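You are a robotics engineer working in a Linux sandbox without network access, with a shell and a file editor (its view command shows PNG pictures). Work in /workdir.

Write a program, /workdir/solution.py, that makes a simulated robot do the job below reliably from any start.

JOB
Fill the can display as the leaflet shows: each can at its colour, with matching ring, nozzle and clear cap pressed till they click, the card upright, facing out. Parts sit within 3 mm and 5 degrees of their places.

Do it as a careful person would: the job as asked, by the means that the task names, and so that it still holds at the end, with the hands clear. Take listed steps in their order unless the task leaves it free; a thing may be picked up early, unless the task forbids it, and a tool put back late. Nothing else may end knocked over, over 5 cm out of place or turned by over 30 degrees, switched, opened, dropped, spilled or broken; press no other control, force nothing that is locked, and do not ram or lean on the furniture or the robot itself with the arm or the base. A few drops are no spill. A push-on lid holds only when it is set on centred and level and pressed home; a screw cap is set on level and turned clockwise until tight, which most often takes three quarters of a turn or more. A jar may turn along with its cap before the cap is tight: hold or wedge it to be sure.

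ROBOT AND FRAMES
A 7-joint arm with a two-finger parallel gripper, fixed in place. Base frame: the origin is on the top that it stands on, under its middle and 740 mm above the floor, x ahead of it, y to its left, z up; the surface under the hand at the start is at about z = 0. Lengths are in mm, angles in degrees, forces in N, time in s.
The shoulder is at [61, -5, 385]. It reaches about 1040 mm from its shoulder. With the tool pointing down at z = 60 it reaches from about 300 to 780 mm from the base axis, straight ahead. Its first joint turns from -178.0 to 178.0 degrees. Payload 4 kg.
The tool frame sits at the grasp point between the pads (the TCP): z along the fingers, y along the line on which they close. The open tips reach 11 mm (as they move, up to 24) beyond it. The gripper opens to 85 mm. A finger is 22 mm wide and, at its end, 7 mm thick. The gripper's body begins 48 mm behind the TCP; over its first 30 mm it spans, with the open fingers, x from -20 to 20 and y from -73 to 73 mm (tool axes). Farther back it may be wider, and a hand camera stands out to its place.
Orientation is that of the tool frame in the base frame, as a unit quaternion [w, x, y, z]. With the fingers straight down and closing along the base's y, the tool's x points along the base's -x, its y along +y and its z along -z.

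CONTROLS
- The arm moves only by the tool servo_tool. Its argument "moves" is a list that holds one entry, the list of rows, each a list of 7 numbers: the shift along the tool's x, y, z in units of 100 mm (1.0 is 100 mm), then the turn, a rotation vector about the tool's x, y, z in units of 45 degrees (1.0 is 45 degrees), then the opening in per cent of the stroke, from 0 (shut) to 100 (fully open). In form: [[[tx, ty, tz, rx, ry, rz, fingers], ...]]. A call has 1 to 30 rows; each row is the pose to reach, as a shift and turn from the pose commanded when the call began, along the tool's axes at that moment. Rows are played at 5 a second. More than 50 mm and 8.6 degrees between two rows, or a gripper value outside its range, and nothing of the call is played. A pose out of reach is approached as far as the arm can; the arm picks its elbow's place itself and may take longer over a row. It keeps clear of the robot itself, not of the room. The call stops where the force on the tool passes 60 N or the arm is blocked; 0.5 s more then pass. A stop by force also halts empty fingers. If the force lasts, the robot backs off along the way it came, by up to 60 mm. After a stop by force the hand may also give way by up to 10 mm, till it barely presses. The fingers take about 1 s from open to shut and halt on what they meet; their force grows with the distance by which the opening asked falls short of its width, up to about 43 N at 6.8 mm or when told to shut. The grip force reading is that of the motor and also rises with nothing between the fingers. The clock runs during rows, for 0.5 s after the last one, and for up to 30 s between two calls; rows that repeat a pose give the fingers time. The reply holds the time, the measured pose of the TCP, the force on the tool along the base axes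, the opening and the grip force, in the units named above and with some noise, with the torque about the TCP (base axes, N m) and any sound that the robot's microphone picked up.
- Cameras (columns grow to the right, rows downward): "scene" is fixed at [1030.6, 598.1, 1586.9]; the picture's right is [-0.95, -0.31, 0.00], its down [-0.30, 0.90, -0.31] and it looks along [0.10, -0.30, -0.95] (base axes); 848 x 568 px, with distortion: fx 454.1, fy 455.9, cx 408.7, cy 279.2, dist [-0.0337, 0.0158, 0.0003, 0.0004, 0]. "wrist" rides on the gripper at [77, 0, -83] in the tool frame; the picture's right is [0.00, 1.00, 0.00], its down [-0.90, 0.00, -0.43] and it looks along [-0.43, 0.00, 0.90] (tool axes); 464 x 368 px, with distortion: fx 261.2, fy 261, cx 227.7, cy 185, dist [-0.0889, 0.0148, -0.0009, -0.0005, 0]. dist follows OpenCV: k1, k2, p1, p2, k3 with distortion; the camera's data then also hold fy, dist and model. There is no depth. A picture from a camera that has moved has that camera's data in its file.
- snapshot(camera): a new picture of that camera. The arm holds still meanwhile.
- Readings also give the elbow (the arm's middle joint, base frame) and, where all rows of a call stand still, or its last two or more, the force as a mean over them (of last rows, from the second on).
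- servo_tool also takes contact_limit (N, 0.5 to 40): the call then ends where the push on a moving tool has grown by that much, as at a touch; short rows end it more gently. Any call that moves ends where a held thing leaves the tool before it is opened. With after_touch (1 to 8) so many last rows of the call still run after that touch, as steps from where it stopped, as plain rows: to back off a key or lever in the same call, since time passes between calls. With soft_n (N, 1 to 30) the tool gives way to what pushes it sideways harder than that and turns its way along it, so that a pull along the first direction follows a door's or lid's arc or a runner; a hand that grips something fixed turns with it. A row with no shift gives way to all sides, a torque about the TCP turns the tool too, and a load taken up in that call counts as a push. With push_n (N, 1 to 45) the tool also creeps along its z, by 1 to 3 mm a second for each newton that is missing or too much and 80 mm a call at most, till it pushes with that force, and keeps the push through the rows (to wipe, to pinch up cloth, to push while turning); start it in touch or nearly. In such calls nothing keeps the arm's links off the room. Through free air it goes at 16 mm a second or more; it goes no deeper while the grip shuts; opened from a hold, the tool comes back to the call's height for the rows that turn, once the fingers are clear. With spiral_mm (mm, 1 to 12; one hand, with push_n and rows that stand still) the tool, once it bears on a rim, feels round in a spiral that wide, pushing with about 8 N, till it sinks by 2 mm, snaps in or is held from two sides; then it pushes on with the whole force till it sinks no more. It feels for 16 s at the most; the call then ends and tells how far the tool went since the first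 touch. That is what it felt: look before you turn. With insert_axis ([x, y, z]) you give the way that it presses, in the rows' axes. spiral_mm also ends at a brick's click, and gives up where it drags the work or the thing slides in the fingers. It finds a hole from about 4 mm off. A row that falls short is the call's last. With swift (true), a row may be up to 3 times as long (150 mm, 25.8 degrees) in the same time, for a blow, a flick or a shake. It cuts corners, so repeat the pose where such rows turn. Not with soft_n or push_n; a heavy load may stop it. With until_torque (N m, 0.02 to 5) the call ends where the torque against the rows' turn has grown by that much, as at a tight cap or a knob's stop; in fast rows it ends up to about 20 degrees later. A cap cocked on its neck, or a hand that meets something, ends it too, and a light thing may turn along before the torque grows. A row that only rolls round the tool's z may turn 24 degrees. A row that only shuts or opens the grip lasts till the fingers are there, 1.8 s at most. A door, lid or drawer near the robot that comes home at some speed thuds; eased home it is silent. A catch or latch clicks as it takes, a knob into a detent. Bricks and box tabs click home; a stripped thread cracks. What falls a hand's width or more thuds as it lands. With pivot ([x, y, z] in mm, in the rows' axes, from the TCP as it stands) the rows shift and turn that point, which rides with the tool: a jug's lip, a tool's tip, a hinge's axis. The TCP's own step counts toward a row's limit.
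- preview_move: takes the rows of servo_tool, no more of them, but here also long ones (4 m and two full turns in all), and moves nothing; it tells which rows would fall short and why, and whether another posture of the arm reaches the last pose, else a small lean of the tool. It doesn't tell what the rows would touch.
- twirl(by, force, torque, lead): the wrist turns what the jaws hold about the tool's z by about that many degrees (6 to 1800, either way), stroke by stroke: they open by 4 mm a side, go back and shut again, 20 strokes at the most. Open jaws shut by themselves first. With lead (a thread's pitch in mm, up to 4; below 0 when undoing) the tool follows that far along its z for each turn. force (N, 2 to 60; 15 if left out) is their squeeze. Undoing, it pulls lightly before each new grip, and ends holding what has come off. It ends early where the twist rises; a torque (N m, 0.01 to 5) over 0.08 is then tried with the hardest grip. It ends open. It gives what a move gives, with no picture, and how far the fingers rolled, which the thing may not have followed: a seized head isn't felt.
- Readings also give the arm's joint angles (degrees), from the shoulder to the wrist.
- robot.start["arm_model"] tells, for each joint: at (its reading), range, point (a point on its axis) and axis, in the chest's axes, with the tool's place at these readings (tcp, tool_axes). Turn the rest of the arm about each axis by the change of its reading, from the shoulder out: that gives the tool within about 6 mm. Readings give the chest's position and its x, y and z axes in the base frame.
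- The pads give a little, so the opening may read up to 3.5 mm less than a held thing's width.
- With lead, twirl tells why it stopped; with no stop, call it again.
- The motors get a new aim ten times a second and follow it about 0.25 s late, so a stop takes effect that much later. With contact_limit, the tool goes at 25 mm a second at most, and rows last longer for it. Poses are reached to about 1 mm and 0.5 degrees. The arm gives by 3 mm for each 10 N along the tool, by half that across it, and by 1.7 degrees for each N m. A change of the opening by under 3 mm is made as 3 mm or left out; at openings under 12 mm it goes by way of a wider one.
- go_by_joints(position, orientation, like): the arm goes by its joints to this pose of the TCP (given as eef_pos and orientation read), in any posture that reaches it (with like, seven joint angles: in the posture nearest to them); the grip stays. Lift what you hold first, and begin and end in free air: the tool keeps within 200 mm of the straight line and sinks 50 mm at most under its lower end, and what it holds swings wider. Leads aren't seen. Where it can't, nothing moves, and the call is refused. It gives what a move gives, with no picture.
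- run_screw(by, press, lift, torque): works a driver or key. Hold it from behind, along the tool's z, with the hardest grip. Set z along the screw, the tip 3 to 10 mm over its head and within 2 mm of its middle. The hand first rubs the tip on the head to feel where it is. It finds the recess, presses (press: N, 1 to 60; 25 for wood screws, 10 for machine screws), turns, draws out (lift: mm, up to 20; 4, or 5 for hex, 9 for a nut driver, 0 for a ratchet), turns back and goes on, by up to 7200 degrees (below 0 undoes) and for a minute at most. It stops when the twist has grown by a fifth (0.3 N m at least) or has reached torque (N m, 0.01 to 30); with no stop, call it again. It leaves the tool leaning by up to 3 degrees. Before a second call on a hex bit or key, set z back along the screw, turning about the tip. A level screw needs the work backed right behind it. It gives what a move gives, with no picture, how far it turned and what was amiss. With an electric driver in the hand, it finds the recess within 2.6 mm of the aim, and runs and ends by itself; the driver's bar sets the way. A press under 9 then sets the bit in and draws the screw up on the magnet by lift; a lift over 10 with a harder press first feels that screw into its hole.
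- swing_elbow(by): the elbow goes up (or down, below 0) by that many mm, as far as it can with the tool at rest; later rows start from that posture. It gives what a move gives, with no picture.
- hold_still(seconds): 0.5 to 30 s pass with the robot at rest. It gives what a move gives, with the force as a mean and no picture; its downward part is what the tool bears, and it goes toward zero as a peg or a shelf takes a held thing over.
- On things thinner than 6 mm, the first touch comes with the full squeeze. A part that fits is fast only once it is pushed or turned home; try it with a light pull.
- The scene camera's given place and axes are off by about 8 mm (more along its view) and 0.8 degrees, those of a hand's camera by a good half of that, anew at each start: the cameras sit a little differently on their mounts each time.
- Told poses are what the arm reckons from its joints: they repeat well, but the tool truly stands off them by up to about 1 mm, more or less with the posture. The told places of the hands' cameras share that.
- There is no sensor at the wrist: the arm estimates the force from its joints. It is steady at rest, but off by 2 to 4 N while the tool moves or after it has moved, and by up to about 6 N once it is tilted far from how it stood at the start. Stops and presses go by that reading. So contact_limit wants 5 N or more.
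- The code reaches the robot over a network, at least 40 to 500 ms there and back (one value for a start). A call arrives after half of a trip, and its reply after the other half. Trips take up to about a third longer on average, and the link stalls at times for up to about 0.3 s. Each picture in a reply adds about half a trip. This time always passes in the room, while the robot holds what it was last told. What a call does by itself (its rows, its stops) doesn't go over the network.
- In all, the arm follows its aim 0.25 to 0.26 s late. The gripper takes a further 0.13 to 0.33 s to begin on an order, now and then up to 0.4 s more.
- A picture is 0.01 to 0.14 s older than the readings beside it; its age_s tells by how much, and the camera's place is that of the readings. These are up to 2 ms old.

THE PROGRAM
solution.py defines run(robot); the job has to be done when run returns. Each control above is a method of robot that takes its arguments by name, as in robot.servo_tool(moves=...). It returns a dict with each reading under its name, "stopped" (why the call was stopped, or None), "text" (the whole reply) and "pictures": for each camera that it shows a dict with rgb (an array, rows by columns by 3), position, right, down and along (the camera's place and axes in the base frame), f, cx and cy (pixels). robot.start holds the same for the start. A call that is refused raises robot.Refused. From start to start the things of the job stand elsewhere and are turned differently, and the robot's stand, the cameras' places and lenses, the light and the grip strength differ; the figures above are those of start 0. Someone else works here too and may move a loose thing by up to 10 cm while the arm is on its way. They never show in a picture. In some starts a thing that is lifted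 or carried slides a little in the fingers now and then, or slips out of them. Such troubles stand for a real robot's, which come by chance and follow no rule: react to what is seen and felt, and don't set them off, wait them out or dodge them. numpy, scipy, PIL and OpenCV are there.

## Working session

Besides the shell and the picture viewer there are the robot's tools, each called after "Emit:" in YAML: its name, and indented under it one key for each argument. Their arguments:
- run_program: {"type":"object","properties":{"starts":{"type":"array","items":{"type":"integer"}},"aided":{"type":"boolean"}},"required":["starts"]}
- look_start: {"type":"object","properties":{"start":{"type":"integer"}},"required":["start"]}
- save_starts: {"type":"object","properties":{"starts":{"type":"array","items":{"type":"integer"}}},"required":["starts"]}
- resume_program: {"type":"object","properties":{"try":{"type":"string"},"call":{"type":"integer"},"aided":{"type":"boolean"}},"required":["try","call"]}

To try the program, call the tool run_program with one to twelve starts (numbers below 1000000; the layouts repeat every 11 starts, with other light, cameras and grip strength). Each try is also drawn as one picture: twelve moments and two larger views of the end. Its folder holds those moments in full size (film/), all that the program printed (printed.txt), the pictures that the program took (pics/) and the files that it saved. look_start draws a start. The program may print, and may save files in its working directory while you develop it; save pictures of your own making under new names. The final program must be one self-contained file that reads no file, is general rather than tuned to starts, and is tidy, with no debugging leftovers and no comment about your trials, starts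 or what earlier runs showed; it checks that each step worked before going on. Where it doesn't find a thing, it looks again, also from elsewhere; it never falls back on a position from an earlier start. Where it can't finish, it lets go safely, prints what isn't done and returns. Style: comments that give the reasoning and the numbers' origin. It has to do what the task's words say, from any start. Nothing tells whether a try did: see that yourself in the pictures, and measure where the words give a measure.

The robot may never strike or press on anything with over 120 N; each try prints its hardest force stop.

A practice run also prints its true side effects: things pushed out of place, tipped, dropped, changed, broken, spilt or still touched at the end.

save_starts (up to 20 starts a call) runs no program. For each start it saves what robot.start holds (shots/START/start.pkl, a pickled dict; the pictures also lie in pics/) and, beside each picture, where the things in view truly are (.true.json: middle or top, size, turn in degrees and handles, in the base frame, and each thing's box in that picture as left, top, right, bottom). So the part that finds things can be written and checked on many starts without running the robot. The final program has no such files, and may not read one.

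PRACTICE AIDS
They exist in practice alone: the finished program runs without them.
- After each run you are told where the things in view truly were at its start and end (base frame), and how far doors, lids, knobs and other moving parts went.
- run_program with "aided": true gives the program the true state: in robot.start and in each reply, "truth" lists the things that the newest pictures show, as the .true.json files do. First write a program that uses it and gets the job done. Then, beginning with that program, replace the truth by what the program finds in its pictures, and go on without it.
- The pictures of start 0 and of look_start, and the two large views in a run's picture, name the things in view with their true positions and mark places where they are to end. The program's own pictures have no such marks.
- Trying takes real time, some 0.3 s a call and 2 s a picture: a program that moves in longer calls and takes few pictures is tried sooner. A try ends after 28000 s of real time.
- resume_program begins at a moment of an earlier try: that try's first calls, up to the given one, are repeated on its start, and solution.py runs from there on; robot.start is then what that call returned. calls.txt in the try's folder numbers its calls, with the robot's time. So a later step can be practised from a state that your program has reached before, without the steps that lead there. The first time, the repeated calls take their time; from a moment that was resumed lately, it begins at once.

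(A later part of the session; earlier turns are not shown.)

Emit:
run_program:
  starts: [76,77,78,79,80,81,82,83,84,85,86,87]
  aided: false

```text
start 76: the program ran to its end; ended at 982 s after 553 calls; force stops 0; side effects: none; picture: runs/039_start76/film.png
truly, at the start (base frame, mm): can display holder middle [461.0, -103.0, 15.0], turned 123.0 degrees; red pocket can middle [191.0, -244.0, 71.0], turned -101.0 degrees; yellow pocket can middle [120.0, -306.0, 63.0], turned -113.0 degrees; green pocket can middle [260.0, -205.0, 71.0], turned 137.0 degrees; blue pocket can middle [321.0, -240.0, 71.0], turned -19.0 degrees; display card middle [354.0, -351.0, 41.0], turned 47.0 degrees; red colour ring middle [635.0, 33.0, 14.0], turned -23.0 degrees; spray nozzle middle [755.0, 40.0, 16.0], turned 45.0 degrees; clear overcap middle [805.0, 142.0, 28.0], turned -173.0 degrees; yellow colour ring middle [546.0, 158.0, 14.0], turned 45.0 degrees; spray nozzle middle [741.0, 95.0, 16.0], turned -28.0 degrees; clear overcap middle [674.0, 223.0, 28.0], turned 60.0 degrees; green colour ring middle [675.0, -30.0, 11.0], turned 19.0 degrees; spray nozzle middle [649.0, 171.0, 16.0], turned -73.0 degrees; clear overcap middle [769.0, 245.0, 20.0], turned -171.0 degrees; blue colour ring middle [600.0, 118.0, 14.0], turned -134.0 degrees
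truly, at the end (base frame, mm): can display holder middle [462.0, -103.0, 15.0], turned 123.0 degrees; red pocket can middle [505.0, -204.0, 71.0], turned -40.0 degrees; yellow pocket can middle [466.0, -143.0, 71.0], turned -68.0 degrees; green pocket can middle [427.0, -83.0, 71.0], turned 173.0 degrees; blue pocket can middle [388.0, -22.0, 71.0], turned 2.0 degrees; display card middle [495.0, -82.0, 41.0], turned 123.0 degrees; red colour ring middle [505.0, -204.0, 118.0], turned -59.0 degrees; spray nozzle middle [388.0, -22.0, 134.0], turned 43.0 degrees; clear overcap middle [388.0, -22.0, 128.0], turned 70.0 degrees; yellow colour ring middle [466.0, -143.0, 118.0], turned 26.0 degrees; spray nozzle middle [427.0, -83.0, 134.0], turned -47.0 degrees; clear overcap middle [466.0, -143.0, 128.0], turned 20.0 degrees; green colour ring middle [427.0, -83.0, 118.0], turned -35.0 degrees; spray nozzle middle [505.0, -204.0, 134.0], turned -169.0 degrees; clear overcap middle [427.0, -83.0, 128.0], turned 143.0 degrees; blue colour ring middle [388.0, -22.0, 118.0], turned -141.0 degrees
the cap slipped out of the fingers; trying again
The display is filled.

start 77: the program ran to its end; ended at 925 s after 560 calls; force stops 0; side effects: none; picture: runs/039_start77/film.png
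truly, at the start (base frame, mm): can display holder middle [505.0, 114.0, 15.0], turned -30.0 degrees; red pocket can middle [406.0, -227.0, 71.0], turned 144.0 degrees; yellow pocket can middle [510.0, -186.0, 71.0], turned -177.0 degrees; green pocket can middle [414.0, -133.0, 71.0], turned -153.0 degrees; blue pocket can middle [551.0, -112.0, 71.0], turned -168.0 degrees; display card middle [603.0, -178.0, 41.0], turned 83.0 degrees; red colour ring middle [538.0, 316.0, 14.0], turned 101.0 degrees; spray nozzle middle [605.0, 412.0, 16.0], turned 90.0 degrees; clear overcap middle [619.0, 516.0, 28.0], turned 80.0 degrees; yellow colour ring middle [366.0, 293.0, 6.0], turned 81.0 degrees; spray nozzle middle [528.0, 412.0, 16.0], turned 90.0 degrees; clear overcap middle [534.0, 460.0, 28.0], turned 177.0 degrees; green colour ring middle [653.0, 432.0, 11.0], turned -86.0 degrees; spray nozzle middle [500.0, 415.0, 16.0], turned 170.0 degrees; clear overcap middle [384.0, 565.0, 20.0], turned 106.0 degrees; blue colour ring middle [464.0, 327.0, 14.0], turned 139.0 degrees
truly, at the end (base frame, mm): can display holder middle [506.0, 114.0, 15.0], turned -30.0 degrees; red pocket can middle [421.0, 185.0, 71.0], turned -160.0 degrees; yellow pocket can middle [484.0, 148.0, 71.0], turned -165.0 degrees; green pocket can middle [546.0, 112.0, 71.0], turned -121.0 degrees; blue pocket can middle [608.0, 75.0, 71.0], turned -145.0 degrees; display card middle [486.0, 80.0, 41.0], turned -30.0 degrees; red colour ring middle [421.0, 185.0, 118.0], turned 94.0 degrees; spray nozzle middle [608.0, 75.0, 134.0], turned 9.0 degrees; clear overcap middle [608.0, 75.0, 128.0], turned 31.0 degrees; yellow colour ring middle [484.0, 148.0, 118.0], turned 3.0 degrees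; spray nozzle middle [546.0, 112.0, 134.0], turned 20.0 degrees; clear overcap middle [546.0, 112.0, 128.0], turned 160.0 degrees; green colour ring middle [546.0, 112.0, 118.0], turned -28.0 degrees; spray nozzle middle [484.0, 148.0, 134.0], turned 168.0 degrees; clear overcap middle [484.0, 148.0, 128.0], turned 64.0 degrees; blue colour ring middle [608.0, 75.0, 118.0], turned 121.0 degrees
the nozzle is no longer where it was; trying again
The display is filled.

start 78: the program ran to its end; ended at 1125 s after 649 calls; force stops 0; side effects: none; picture: runs/039_start78/film.png
truly, at the start (base frame, mm): can display holder middle [682.0, 90.0, 15.0], turned 124.0 degrees; red pocket can middle [806.0, -217.0, 71.0], turned -42.0 degrees; yellow pocket can middle [874.0, -147.0, 71.0], turned -116.0 degrees; green pocket can middle [656.0, -76.0, 22.0], turned -136.0 degrees; blue pocket can middle [787.0, -94.0, 71.0], turned -129.0 degrees; display card middle [909.0, -89.0, 41.0], turned 135.0 degrees; red colour ring middle [506.0, 250.0, 14.0], turned 57.0 degrees; spray nozzle middle [526.0, 330.0, 16.0], turned 135.0 degrees; clear overcap middle [467.0, 406.0, 28.0], turned 160.0 degrees; yellow colour ring middle [415.0, 88.0, 14.0], turned 93.0 degrees; spray nozzle middle [471.0, 276.0, 16.0], turned 135.0 degrees; clear overcap middle [407.0, 346.0, 28.0], turned -92.0 degrees; green colour ring middle [571.0, 285.0, 14.0], turned 135.0 degrees; spray nozzle middle [417.0, 222.0, 16.0], turned 135.0 degrees; clear overcap middle [298.0, 317.0, 20.0], turned -173.0 degrees; blue colour ring middle [455.0, 196.0, 14.0], turned -60.0 degrees
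truly, at the end (base frame, mm): can display holder middle [683.0, 90.0, 15.0], turned 124.0 degrees; red pocket can middle [728.0, -10.0, 71.0], turned -24.0 degrees; yellow pocket can middle [688.0, 50.0, 71.0], turned -146.0 degrees; green pocket can middle [648.0, 110.0, 71.0], turned 68.0 degrees; blue pocket can middle [608.0, 169.0, 71.0], turned -140.0 degrees; display card middle [716.0, 111.0, 41.0], turned 124.0 degrees; red colour ring middle [728.0, -10.0, 118.0], turned 76.0 degrees; spray nozzle middle [608.0, 169.0, 134.0], turned 113.0 degrees; clear overcap middle [608.0, 169.0, 128.0], turned 97.0 degrees; yellow colour ring middle [688.0, 50.0, 118.0], turned 77.0 degrees; spray nozzle middle [648.0, 110.0, 134.0], turned 69.0 degrees; clear overcap middle [648.0, 110.0, 128.0], turned -147.0 degrees; green colour ring middle [648.0, 110.0, 118.0], turned 107.0 degrees; spray nozzle middle [688.0, 50.0, 134.0], turned 104.0 degrees; clear overcap middle [688.0, 50.0, 128.0], turned 116.0 degrees; blue colour ring middle [608.0, 169.0, 118.0], turned -46.0 degrees
the nozzle is no longer where it was; trying again
The display is filled.

start 79: the program ran to its end; ended at 1180 s after 595 calls; force stops 0; side effects: none; picture: runs/039_start79/film.png
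truly, at the start (base frame, mm): can display holder middle [656.0, 69.0, 15.0], turned 23.0 degrees; red pocket can middle [778.0, -256.0, 71.0], turned 157.0 degrees; yellow pocket can middle [881.0, -172.0, 71.0], turned -46.0 degrees; green pocket can middle [743.0, -154.0, 71.0], turned -139.0 degrees; blue pocket can middle [787.0, -73.0, 71.0], turned -101.0 degrees; display card middle [898.0, -73.0, 41.0], turned 131.0 degrees; red colour ring middle [568.0, 200.0, 6.0], turned 72.0 degrees; spray nozzle middle [526.0, 330.0, 16.0], turned 135.0 degrees; clear overcap middle [453.0, 411.0, 28.0], turned 47.0 degrees; yellow colour ring middle [438.0, 87.0, 11.0], turned -14.0 degrees; spray nozzle middle [458.0, 235.0, 16.0], turned -43.0 degrees; clear overcap middle [356.0, 372.0, 20.0], turned 61.0 degrees; green colour ring middle [595.0, 267.0, 14.0], turned -142.0 degrees; spray nozzle middle [417.0, 222.0, 16.0], turned 135.0 degrees; clear overcap middle [244.0, 238.0, 23.0], turned 69.0 degrees; blue colour ring middle [479.0, 148.0, 14.0], turned 142.0 degrees
truly, at the end (base frame, mm): can display holder middle [656.0, 69.0, 15.0], turned 23.0 degrees; red pocket can middle [550.0, 43.0, 71.0], turned 157.0 degrees; yellow pocket can middle [616.0, 72.0, 71.0], turned 5.0 degrees; green pocket can middle [683.0, 99.0, 71.0], turned -125.0 degrees; blue pocket can middle [749.0, 127.0, 71.0], turned -84.0 degrees; display card middle [672.0, 31.0, 41.0], turned 23.0 degrees; red colour ring middle [550.0, 43.0, 118.0], turned 124.0 degrees; spray nozzle middle [749.0, 127.0, 134.0], turned 110.0 degrees; clear overcap middle [749.0, 127.0, 128.0], turned 8.0 degrees; yellow colour ring middle [616.0, 72.0, 118.0], turned 51.0 degrees; spray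 nozzle middle [683.0, 99.0, 134.0], turned -64.0 degrees; clear overcap middle [683.0, 99.0, 128.0], turned 11.0 degrees; green colour ring middle [683.0, 99.0, 118.0], turned -159.0 degrees; spray nozzle middle [616.0, 72.0, 134.0], turned 118.0 degrees; clear overcap middle [616.0, 72.0, 128.0], turned 77.0 degrees; blue colour ring middle [749.0, 127.0, 118.0], turned 128.0 degrees
The display is filled.

start 80: the program ran to its end; ended at 929 s after 544 calls; force stops 0; side effects: none; picture: runs/039_start80/film.png
truly, at the start (base frame, mm): can display holder middle [517.0, 191.0, 15.0], turned 173.0 degrees; red pocket can middle [699.0, -146.0, 71.0], turned 173.0 degrees; yellow pocket can middle [775.0, -70.0, 71.0], turned 113.0 degrees; green pocket can middle [616.0, -49.0, 71.0], turned -137.0 degrees; blue pocket can middle [664.0, 2.0, 71.0], turned 79.0 degrees; display card middle [768.0, 36.0, 41.0], turned 133.0 degrees; red colour ring middle [375.0, 372.0, 14.0], turned 135.0 degrees; spray nozzle middle [384.0, 472.0, 16.0], turned 135.0 degrees; clear overcap middle [173.0, 462.0, 20.0], turned -32.0 degrees; yellow colour ring middle [266.0, 263.0, 14.0], turned 135.0 degrees; spray nozzle middle [322.0, 449.0, 16.0], turned -38.0 degrees; clear overcap middle [278.0, 470.0, 28.0], turned 135.0 degrees; green colour ring middle [449.0, 453.0, 14.0], turned -109.0 degrees; spray nozzle middle [270.0, 354.0, 16.0], turned 67.0 degrees; clear overcap middle [314.0, 530.0, 28.0], turned -164.0 degrees; blue colour ring middle [321.0, 318.0, 14.0], turned 135.0 degrees
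truly, at the end (base frame, mm): can display holder middle [517.0, 191.0, 15.0], turned 173.0 degrees; red pocket can middle [623.0, 160.0, 71.0], turned -152.0 degrees; yellow pocket can middle [551.0, 169.0, 71.0], turned 146.0 degrees; green pocket can middle [479.0, 178.0, 71.0], turned -116.0 degrees; blue pocket can middle [408.0, 187.0, 71.0], turned 103.0 degrees; display card middle [523.0, 231.0, 41.0], turned 173.0 degrees; red colour ring middle [623.0, 160.0, 118.0], turned 101.0 degrees; spray nozzle middle [408.0, 187.0, 134.0], turned 98.0 degrees; clear overcap middle [551.0, 169.0, 128.0], turned -81.0 degrees; yellow colour ring middle [551.0, 169.0, 118.0], turned 110.0 degrees; spray nozzle middle [479.0, 178.0, 134.0], turned 5.0 degrees; clear overcap middle [479.0, 178.0, 128.0], turned 94.0 degrees; green colour ring middle [479.0, 178.0, 118.0], turned -139.0 degrees; spray nozzle middle [551.0, 169.0, 134.0], turned 26.0 degrees; clear overcap middle [408.0, 187.0, 128.0], turned 160.0 degrees; blue colour ring middle [408.0, 187.0, 118.0], turned 130.0 degrees
The display is filled.

start 81: the program ran to its end; ended at 1110 s after 613 calls; force stops 0; side effects: none; picture: runs/039_start81/film.png
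truly, at the start (base frame, mm): can display holder middle [557.0, 90.0, 15.0], turned 141.0 degrees; red pocket can middle [763.0, -201.0, 71.0], turned 144.0 degrees; yellow pocket can middle [820.0, -102.0, 71.0], turned -136.0 degrees; green pocket can middle [684.0, -85.0, 71.0], turned 131.0 degrees; blue pocket can middle [761.0, -42.0, 71.0], turned -136.0 degrees; display card middle [851.0, -13.0, 41.0], turned 134.0 degrees; red colour ring middle [456.0, 266.0, 14.0], turned -95.0 degrees; spray nozzle middle [380.0, 405.0, 16.0], turned -117.0 degrees; clear overcap middle [323.0, 421.0, 28.0], turned -65.0 degrees; yellow colour ring middle [337.0, 193.0, 14.0], turned 135.0 degrees; spray nozzle middle [365.0, 342.0, 16.0], turned 5.0 degrees; clear overcap middle [351.0, 504.0, 20.0], turned -123.0 degrees; green colour ring middle [525.0, 340.0, 14.0], turned 41.0 degrees; spray nozzle middle [352.0, 280.0, 16.0], turned -172.0 degrees; clear overcap middle [204.0, 358.0, 20.0], turned 63.0 degrees; blue colour ring middle [390.0, 237.0, 14.0], turned -129.0 degrees
truly, at the end (base frame, mm): can display holder middle [557.0, 90.0, 15.0], turned 141.0 degrees; red pocket can middle [631.0, 9.0, 71.0], turned 170.0 degrees; yellow pocket can middle [574.0, 54.0, 71.0], turned -142.0 degrees; green pocket can middle [518.0, 100.0, 71.0], turned 152.0 degrees; blue pocket can middle [462.0, 145.0, 71.0], turned -130.0 degrees; display card middle [583.0, 121.0, 41.0], turned 141.0 degrees; red colour ring middle [631.0, 9.0, 118.0], turned -160.0 degrees; spray nozzle middle [462.0, 145.0, 134.0], turned -92.0 degrees; clear overcap middle [518.0, 100.0, 128.0], turned -115.0 degrees; yellow colour ring middle [574.0, 54.0, 118.0], turned 104.0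 degrees; spray nozzle middle [518.0, 100.0, 134.0], turned -56.0 degrees; clear overcap middle [462.0, 145.0, 128.0], turned -174.0 degrees; green colour ring middle [518.0, 100.0, 118.0], turned 11.0 degrees; spray nozzle middle [574.0, 54.0, 134.0], turned 152.0 degrees; clear overcap middle [574.0, 54.0, 128.0], turned -9.0 degrees; blue colour ring middle [462.0, 145.0, 118.0], turned -112.0 degrees
the nozzle is no longer where it was; trying again
the card slipped out of the fingers; trying again
The display is filled.

start 82: the program ran to its end; ended at 1489 s after 733 calls; force stops 0; side effects: none; picture: runs/039_start82/film.png
truly, at the start (base frame, mm): can display holder middle [622.0, 51.0, 15.0], turned -8.0 degrees; red pocket can middle [819.0, -224.0, 71.0], turned 79.0 degrees; yellow pocket can middle [889.0, -304.0, 63.0], turned 169.0 degrees; green pocket can middle [741.0, -165.0, 71.0], turned 121.0 degrees; blue pocket can middle [790.0, -103.0, 71.0], turned 162.0 degrees; display card middle [896.0, -50.0, 41.0], turned 138.0 degrees; red colour ring middle [511.0, 221.0, 14.0], turned 17.0 degrees; spray nozzle middle [526.0, 331.0, 16.0], turned 135.0 degrees; clear overcap middle [432.0, 407.0, 26.0], turned -29.0 degrees; yellow colour ring middle [383.0, 117.0, 14.0], turned 27.0 degrees; spray nozzle middle [501.0, 296.0, 16.0], turned -47.0 degrees; clear overcap middle [296.0, 313.0, 20.0], turned -146.0 degrees; green colour ring middle [628.0, 283.0, 10.0], turned 45.0 degrees; spray nozzle middle [422.0, 197.0, 16.0], turned 162.0 degrees; clear overcap middle [363.0, 257.0, 28.0], turned 49.0 degrees; blue colour ring middle [448.0, 151.0, 14.0], turned -83.0 degrees
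truly, at the end (base frame, mm): can display holder middle [622.0, 51.0, 15.0], turned -8.0 degrees; red pocket can middle [518.0, 84.0, 71.0], turned -116.0 degrees; yellow pocket can middle [590.0, 74.0, 71.0], turned -162.0 degrees; green pocket can middle [661.0, 64.0, 71.0], turned 124.0 degrees; blue pocket can middle [732.0, 54.0, 71.0], turned 175.0 degrees; display card middle [617.0, 10.0, 41.0], turned -8.0 degrees; red colour ring middle [518.0, 84.0, 118.0], turned -5.0 degrees; spray nozzle middle [732.0, 54.0, 134.0], turned 104.0 degrees; clear overcap middle [732.0, 54.0, 128.0], turned -160.0 degrees; yellow colour ring middle [590.0, 74.0, 118.0], turned 13.0 degrees; spray nozzle middle [661.0, 64.0, 134.0], turned -81.0 degrees; clear overcap middle [590.0, 74.0, 128.0], turned 139.0 degrees; green colour ring middle [661.0, 64.0, 118.0], turned 62.0 degrees; spray nozzle middle [590.0, 74.0, 134.0], turned 147.0 degrees; clear overcap middle [661.0, 64.0, 128.0], turned 17.0 degrees; blue colour ring middle [732.0, 54.0, 118.0], turned 173.0 degrees
the fingers did not close on the nozzle; trying again
The display is filled.

start 83: the program ran to its end; ended at 1245 s after 608 calls; force stops 0; side effects: none; picture: runs/039_start83/film.png
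truly, at the start (base frame, mm): can display holder middle [362.0, 320.0, 15.0], turned -172.0 degrees; red pocket can middle [254.0, 0.0, 71.0], turned -35.0 degrees; yellow pocket can middle [356.0, 13.0, 71.0], turned 172.0 degrees; green pocket can middle [273.0, 140.0, 71.0], turned -53.0 degrees; blue pocket can middle [353.0, 144.0, 71.0], turned 148.0 degrees; display card middle [446.0, 43.0, 41.0], turned 82.0 degrees; red colour ring middle [401.0, 561.0, 14.0], turned 88.0 degrees; spray nozzle middle [455.0, 612.0, 16.0], turned 90.0 degrees; clear overcap middle [292.0, 761.0, 20.0], turned -63.0 degrees; yellow colour ring middle [215.0, 527.0, 14.0], turned -49.0 degrees; spray nozzle middle [378.0, 612.0, 16.0], turned 90.0 degrees; clear overcap middle [379.0, 686.0, 28.0], turned 90.0 degrees; green colour ring middle [502.0, 549.0, 11.0], turned 165.0 degrees; spray nozzle middle [301.0, 612.0, 16.0], turned 90.0 degrees; clear overcap middle [452.0, 683.0, 28.0], turned -146.0 degrees; blue colour ring middle [301.0, 548.0, 14.0], turned 90.0 degrees
truly, at the end (base frame, mm): can display holder middle [362.0, 320.0, 15.0], turned -172.0 degrees; red pocket can middle [471.0, 317.0, 71.0], turned 21.0 degrees; yellow pocket can middle [401.0, 308.0, 71.0], turned -155.0 degrees; green pocket can middle [329.0, 297.0, 71.0], turned -27.0 degrees; blue pocket can middle [258.0, 286.0, 71.0], turned 154.0 degrees; display card middle [357.0, 359.0, 41.0], turned -172.0 degrees; red colour ring middle [471.0, 317.0, 118.0], turned 55.0 degrees; spray nozzle middle [258.0, 286.0, 134.0], turned 88.0 degrees; clear overcap middle [258.0, 286.0, 128.0], turned 26.0 degrees; yellow colour ring middle [401.0, 308.0, 118.0], turned -74.0 degrees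; spray nozzle middle [329.0, 297.0, 134.0], turned 82.0 degrees; clear overcap middle [401.0, 308.0, 128.0], turned 93.0 degrees; green colour ring middle [329.0, 297.0, 118.0], turned 36.0 degrees; spray nozzle middle [401.0, 308.0, 134.0], turned 58.0 degrees; clear overcap middle [329.0, 297.0, 128.0], turned -44.0 degrees; blue colour ring middle [258.0, 286.0, 118.0], turned 85.0 degrees
the cap slipped out of the fingers; trying again
The display is filled.

start 84: the program ran to its end; ended at 1232 s after 689 calls; force stops 0; side effects: none; picture: runs/039_start84/film.png
truly, at the start (base frame, mm): can display holder middle [384.0, 344.0, 15.0], turned 71.0 degrees; red pocket can middle [281.0, -119.0, 22.0], turned -179.0 degrees; yellow pocket can middle [363.0, -72.0, 63.0], turned 46.0 degrees; green pocket can middle [267.0, 132.0, 71.0], turned 137.0 degrees; blue pocket can middle [392.0, 132.0, 71.0], turned 112.0 degrees; display card middle [441.0, 49.0, 41.0], turned 87.0 degrees; red colour ring middle [364.0, 550.0, 14.0], turned -74.0 degrees; spray nozzle middle [456.0, 612.0, 16.0], turned 90.0 degrees; clear overcap middle [415.0, 759.0, 20.0], turned 4.0 degrees; yellow colour ring middle [225.0, 548.0, 14.0], turned 90.0 degrees; spray nozzle middle [369.0, 617.0, 16.0], turned 145.0 degrees; clear overcap middle [456.0, 693.0, 28.0], turned 5.0 degrees; green colour ring middle [456.0, 548.0, 14.0], turned 90.0 degrees; spray nozzle middle [302.0, 612.0, 16.0], turned 90.0 degrees; clear overcap middle [254.0, 676.0, 28.0], turned -45.0 degrees; blue colour ring middle [302.0, 548.0, 14.0], turned 90.0 degrees
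truly, at the end (base frame, mm): can display holder middle [384.0, 344.0, 15.0], turned 71.0 degrees; red pocket can middle [333.0, 248.0, 71.0], turned -151.0 degrees; yellow pocket can middle [356.0, 316.0, 71.0], turned 93.0 degrees; green pocket can middle [379.0, 384.0, 71.0], turned 162.0 degrees; blue pocket can middle [402.0, 453.0, 71.0], turned 143.0 degrees; display card middle [422.0, 332.0, 41.0], turned 71.0 degrees; red colour ring middle [333.0, 248.0, 118.0], turned -93.0 degrees; spray nozzle middle [402.0, 453.0, 134.0], turned 95.0 degrees; clear overcap middle [402.0, 453.0, 128.0], turned -171.0 degrees; yellow colour ring middle [356.0, 316.0, 118.0], turned 61.0 degrees; spray nozzle middle [379.0, 384.0, 134.0], turned 131.0 degrees; clear overcap middle [379.0, 384.0, 128.0], turned 17.0 degrees; green colour ring middle [379.0, 384.0, 118.0], turned 95.0 degrees; spray nozzle middle [356.0, 316.0, 134.0], turned 64.0 degrees; clear overcap middle [356.0, 316.0, 128.0], turned -75.0 degrees; blue colour ring middle [402.0, 453.0, 118.0], turned 99.0 degrees
The display is filled.

start 85: the program ran to its end; ended at 1106 s after 621 calls; force stops 0; side effects: none; picture: runs/039_start85/film.png
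truly, at the start (base frame, mm): can display holder middle [655.0, 55.0, 15.0], turned -112.0 degrees; red pocket can middle [822.0, -254.0, 71.0], turned -3.0 degrees; yellow pocket can middle [878.0, -170.0, 71.0], turned 26.0 degrees; green pocket can middle [719.0, -143.0, 71.0], turned 118.0 degrees; blue pocket can middle [770.0, -80.0, 71.0], turned 101.0 degrees; display card middle [867.0, -50.0, 41.0], turned 144.0 degrees; red colour ring middle [541.0, 241.0, 14.0], turned -13.0 degrees; clear overcap middle [425.0, 437.0, 20.0], turned 101.0 degrees; yellow colour ring middle [428.0, 76.0, 10.0], turned 149.0 degrees; clear overcap middle [419.0, 328.0, 28.0], turned 135.0 degrees; green colour ring middle [623.0, 285.0, 11.0], turned -120.0 degrees; spray nozzle middle [448.0, 199.0, 16.0], turned -63.0 degrees; clear overcap middle [251.0, 249.0, 20.0], turned -97.0 degrees; blue colour ring middle [530.0, 139.0, 6.0], turned -53.0 degrees; spray nozzle middle [362.0, 167.0, 16.0], turned 135.0 degrees; clear overcap middle [260.0, 125.0, 20.0], turned 100.0 degrees
truly, at the end (base frame, mm): can display holder middle [655.0, 55.0, 15.0], turned -112.0 degrees; red pocket can middle [713.0, 148.0, 71.0], turned 24.0 degrees; yellow pocket can middle [686.0, 81.0, 71.0], turned 90.0 degrees; green pocket can middle [658.0, 15.0, 71.0], turned 126.0 degrees; blue pocket can middle [631.0, -52.0, 71.0], turned 131.0 degrees; display card middle [618.0, 71.0, 41.0], turned -112.0 degrees; red colour ring middle [713.0, 148.0, 118.0], turned -35.0 degrees; spray nozzle middle [631.0, -52.0, 134.0], turned 97.0 degrees; clear overcap middle [631.0, -52.0, 128.0], turned 74.0 degrees; yellow colour ring middle [686.0, 81.0, 118.0], turned -155.0 degrees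; spray nozzle middle [658.0, 15.0, 134.0], turned 150.0 degrees; clear overcap middle [658.0, 15.0, 128.0], turned 109.0 degrees; green colour ring middle [658.0, 15.0, 118.0], turned -112.0 degrees; spray nozzle middle [686.0, 81.0, 134.0], turned -81.0 degrees; clear overcap middle [686.0, 81.0, 128.0], turned -111.0 degrees; blue colour ring middle [631.0, -52.0, 118.0], turned -63.0 degrees
The display is filled.

start 86: the program ran to its end; ended at 964 s after 338 calls; force stops 0; side effects: none; picture: runs/039_start86/film.png
truly, at the start (base frame, mm): can display holder middle [592.0, 116.0, 15.0], turned -150.0 degrees; red pocket can middle [822.0, -307.0, 22.0], turned 43.0 degrees; yellow pocket can middle [833.0, -211.0, 63.0], turned -49.0 degrees; green pocket can middle [677.0, -131.0, 71.0], turned 142.0 degrees; blue pocket can middle [748.0, -48.0, 71.0], turned -135.0 degrees; display card middle [838.0, -18.0, 41.0], turned 135.0 degrees; red colour ring middle [446.0, 301.0, 14.0], turned 135.0 degrees; spray nozzle middle [438.0, 421.0, 16.0], turned -150.0 degrees; clear overcap middle [392.0, 471.0, 28.0], turned -150.0 degrees; yellow colour ring middle [360.0, 118.0, 6.0], turned 42.0 degrees; spray nozzle middle [383.0, 378.0, 16.0], turned 49.0 degrees; clear overcap middle [268.0, 392.0, 25.0], turned 12.0 degrees; green colour ring middle [517.0, 408.0, 10.0], turned 34.0 degrees; spray nozzle middle [366.0, 282.0, 16.0], turned 131.0 degrees; clear overcap middle [180.0, 344.0, 20.0], turned -179.0 degrees; blue colour ring middle [400.0, 203.0, 12.0], turned -24.0 degrees
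truly, at the end (base frame, mm): can display holder middle [592.0, 116.0, 15.0], turned -150.0 degrees; red pocket can middle [822.0, -307.0, 22.0], turned 43.0 degrees; yellow pocket can middle [833.0, -211.0, 63.0], turned -49.0 degrees; green pocket can middle [569.0, 83.0, 71.0], turned 165.0 degrees; blue pocket can middle [406.0, -527.0, 23.0], turned -133.0 degrees; display card middle [840.0, -16.0, 41.0], turned 135.0 degrees; red colour ring middle [446.0, 301.0, 14.0], turned 135.0 degrees; spray nozzle middle [438.0, 421.0, 16.0], turned -150.0 degrees; clear overcap middle [392.0, 471.0, 28.0], turned -150.0 degrees; yellow colour ring middle [360.0, 118.0, 6.0], turned 42.0 degrees; spray nozzle middle [383.0, 378.0, 16.0], turned 49.0 degrees; clear overcap middle [268.0, 392.0, 25.0], turned 12.0 degrees; green colour ring middle [517.0, 408.0, 10.0], turned 34.0 degrees; spray nozzle middle [366.0, 282.0, 16.0], turned 131.0 degrees; clear overcap middle [180.0, 344.0, 20.0], turned -179.0 degrees; blue colour ring middle [400.0, 203.0, 12.0], turned -24.0 degrees
the blue can slipped out of the fingers; trying again
Stopped: the blue can is nowhere to be seen.
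Not done: red can, yellow can, blue can, red ring, yellow ring, green ring, blue ring, nozzle, nozzle, nozzle, nozzle, cap, cap, cap, cap, card.

start 87: the program ran to its end; ended at 1034 s after 628 calls; force stops 0; side effects: none; picture: runs/039_start87/film.png
truly, at the start (base frame, mm): can display holder middle [461.0, -103.0, 15.0], turned 123.0 degrees; red pocket can middle [191.0, -244.0, 71.0], turned -101.0 degrees; yellow pocket can middle [120.0, -306.0, 63.0], turned -113.0 degrees; green pocket can middle [260.0, -205.0, 71.0], turned 137.0 degrees; blue pocket can middle [321.0, -240.0, 71.0], turned -19.0 degrees; display card middle [354.0, -351.0, 41.0], turned 47.0 degrees; red colour ring middle [635.0, 33.0, 14.0], turned -23.0 degrees; spray nozzle middle [755.0, 40.0, 16.0], turned 45.0 degrees; clear overcap middle [805.0, 142.0, 28.0], turned -173.0 degrees; yellow colour ring middle [546.0, 158.0, 14.0], turned 45.0 degrees; spray nozzle middle [741.0, 95.0, 16.0], turned -28.0 degrees; clear overcap middle [674.0, 223.0, 28.0], turned 60.0 degrees; green colour ring middle [675.0, -30.0, 11.0], turned 19.0 degrees; spray nozzle middle [649.0, 171.0, 16.0], turned -73.0 degrees; clear overcap middle [769.0, 245.0, 20.0], turned -171.0 degrees; blue colour ring middle [600.0, 118.0, 14.0], turned -134.0 degrees
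truly, at the end (base frame, mm): can display holder middle [462.0, -103.0, 15.0], turned 123.0 degrees; red pocket can middle [505.0, -203.0, 71.0], turned -35.0 degrees; yellow pocket can middle [466.0, -143.0, 71.0], turned -74.0 degrees; green pocket can middle [427.0, -83.0, 71.0], turned 176.0 degrees; blue pocket can middle [388.0, -22.0, 71.0], turned -3.0 degrees; display card middle [495.0, -81.0, 41.0], turned 123.0 degrees; red colour ring middle [505.0, -203.0, 118.0], turned -44.0 degrees; spray nozzle middle [388.0, -22.0, 134.0], turned 51.0 degrees; clear overcap middle [388.0, -22.0, 128.0], turned 79.0 degrees; yellow colour ring middle [466.0, -143.0, 118.0], turned 31.0 degrees; spray nozzle middle [427.0, -83.0, 134.0], turned -53.0 degrees; clear overcap middle [466.0, -143.0, 128.0], turned 19.0 degrees; green colour ring middle [427.0, -83.0, 118.0], turned -37.0 degrees; spray nozzle middle [505.0, -203.0, 134.0], turned -169.0 degrees; clear overcap middle [427.0, -83.0, 128.0], turned 97.0 degrees; blue colour ring middle [388.0, -22.0, 118.0], turned -144.0 degrees
the yellow ring is no longer where it was; trying again
the cap is no longer where it was; trying again
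The display is filled.
```

```bash
cd /workdir/my && cat lg.sh && grep -n "TROUBLE\|PART\|search\|find\|cand\|bring\|take" ../runs/039_start86/log.txt | cut -c1-200 | tail -60
```

```text
#!/bin/bash
# lg.sh RUN FROM TO [all]  : compact log
f=$(ls -d /workdir/runs/$1* | head -1)/log.txt
awk -v a=$2 -v b=$3 '$1>=a && $1<=b' $f | sed -E 's/^ *([0-9]+) +([0-9]+)\.[0-9] c *[0-9]+ +/\1 /; s/  +/ /g; s/\[ /[/g; s/ \]/]/g' | { if [ "$4" = all ]; then grep -v " cand \| pic "; else grep -v "^[0-9]* \. \| pic \| cand "; fi; } | cut -c1-${W:-200}
220:  80  239.1 c  65   !! TROUBLE the blue can slipped out of the fingers
224:  81  241.5 c  65    > search blue can
231:  87  257.2 c  65     find ['blue can None']
236:  91  265.8 c  65     find ['blue can None']
241:  95  275.1 c  66     find ['blue can None']
246:  99  285.0 c  66        cand blue can [ 741. -537.   64.] t33 s244 p0.36 v1.3
247:  99  285.0 c  66     find ['blue can None']
252: 103  308.5 c  67     find ['blue can None']
257: 107  321.3 c  67     find ['blue can None']
262: 111  329.0 c  68     find ['blue can None']
267: 115  336.2 c  68     find ['blue can None']
273: 120  349.0 c  69     find ['blue can None']
278: 124  370.5 c  70     find ['blue can None']
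283: 128  380.7 c  70     find ['blue can None']
290: 134  393.6 c  70     find ['blue can None']
297: 140  409.5 c  71     find ['blue can None']
304: 146  425.6 c  71     find ['blue can None']
309: 150  433.2 c  72     find ['blue can None']
315: 155  454.4 c  72     find ['blue can None']
321: 160  465.4 c  72     find ['blue can None']
326: 164  472.6 c  73     find ['blue can None']
334: 171  490.3 c  73     find ['blue can None']
339: 175  500.2 c  74     find ['blue can None']
344: 179  508.1 c  74     find ['blue can None']
349: 183  517.3 c  75     find ['blue can None']
354: 187  537.3 c  75     find ['blue can None']
359: 191  553.0 c  76     find ['blue can None']
364: 195  562.4 c  77     find ['blue can None']
369: 199  568.8 c  77        cand blue can [1065. -234.   22.] t110 s158 p0.30 v2.6
370: 199  568.8 c  78     find ['blue can None']
375: 203  581.6 c  79     find ['blue can None']
380: 207  602.4 c  79     find ['blue can None']
386: 212  615.4 c  79     find ['blue can None']
393: 218  628.1 c  80     find ['blue can None']
400: 224  644.2 c  80     find ['blue can None']
407: 230  659.5 c  80     find ['blue can None']
412: 234  667.5 c  81     find ['blue can None']
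419: 240  689.9 c  81     find ['blue can None']
427: 247  704.6 c  81     find ['blue can None']
432: 251  712.4 c  82     find ['blue can None']
439: 257  728.7 c  82     find ['blue can None']
444: 261  738.4 c  82     find ['blue can None']
449: 265  751.9 c  83        cand blue can [ 748. -554.   26.] t114 s183 p0.31 v1.7
450: 265  751.9 c  83     find ['blue can None']
455: 269  763.7 c  83     find ['blue can None']
460: 273  781.9 c  84     find ['blue can None']
466: 278  792.5 c  84     find ['blue can None']
472: 283  805.1 c  84     find ['blue can None']
477: 287  813.0 c  85     find ['blue can None']
483: 292  825.8 c  85     find ['blue can None']
488: 296  846.8 c  85     find ['blue can None']
493: 300  859.9 c  86     find ['blue can None']
500: 306  873.5 c  86     find ['blue can None']
507: 312  889.3 c  87     find ['blue can None']
514: 318  905.0 c  87     find ['blue can None']
519: 322  914.4 c  87     find ['blue can None']
526: 328  938.9 c  88     find ['blue can None']
532: 333  953.7 c  88     find ['blue can None']
537: 337  962.0 c  88     find ['blue can None']
542:  File "solution.py", line 1806, in search
```

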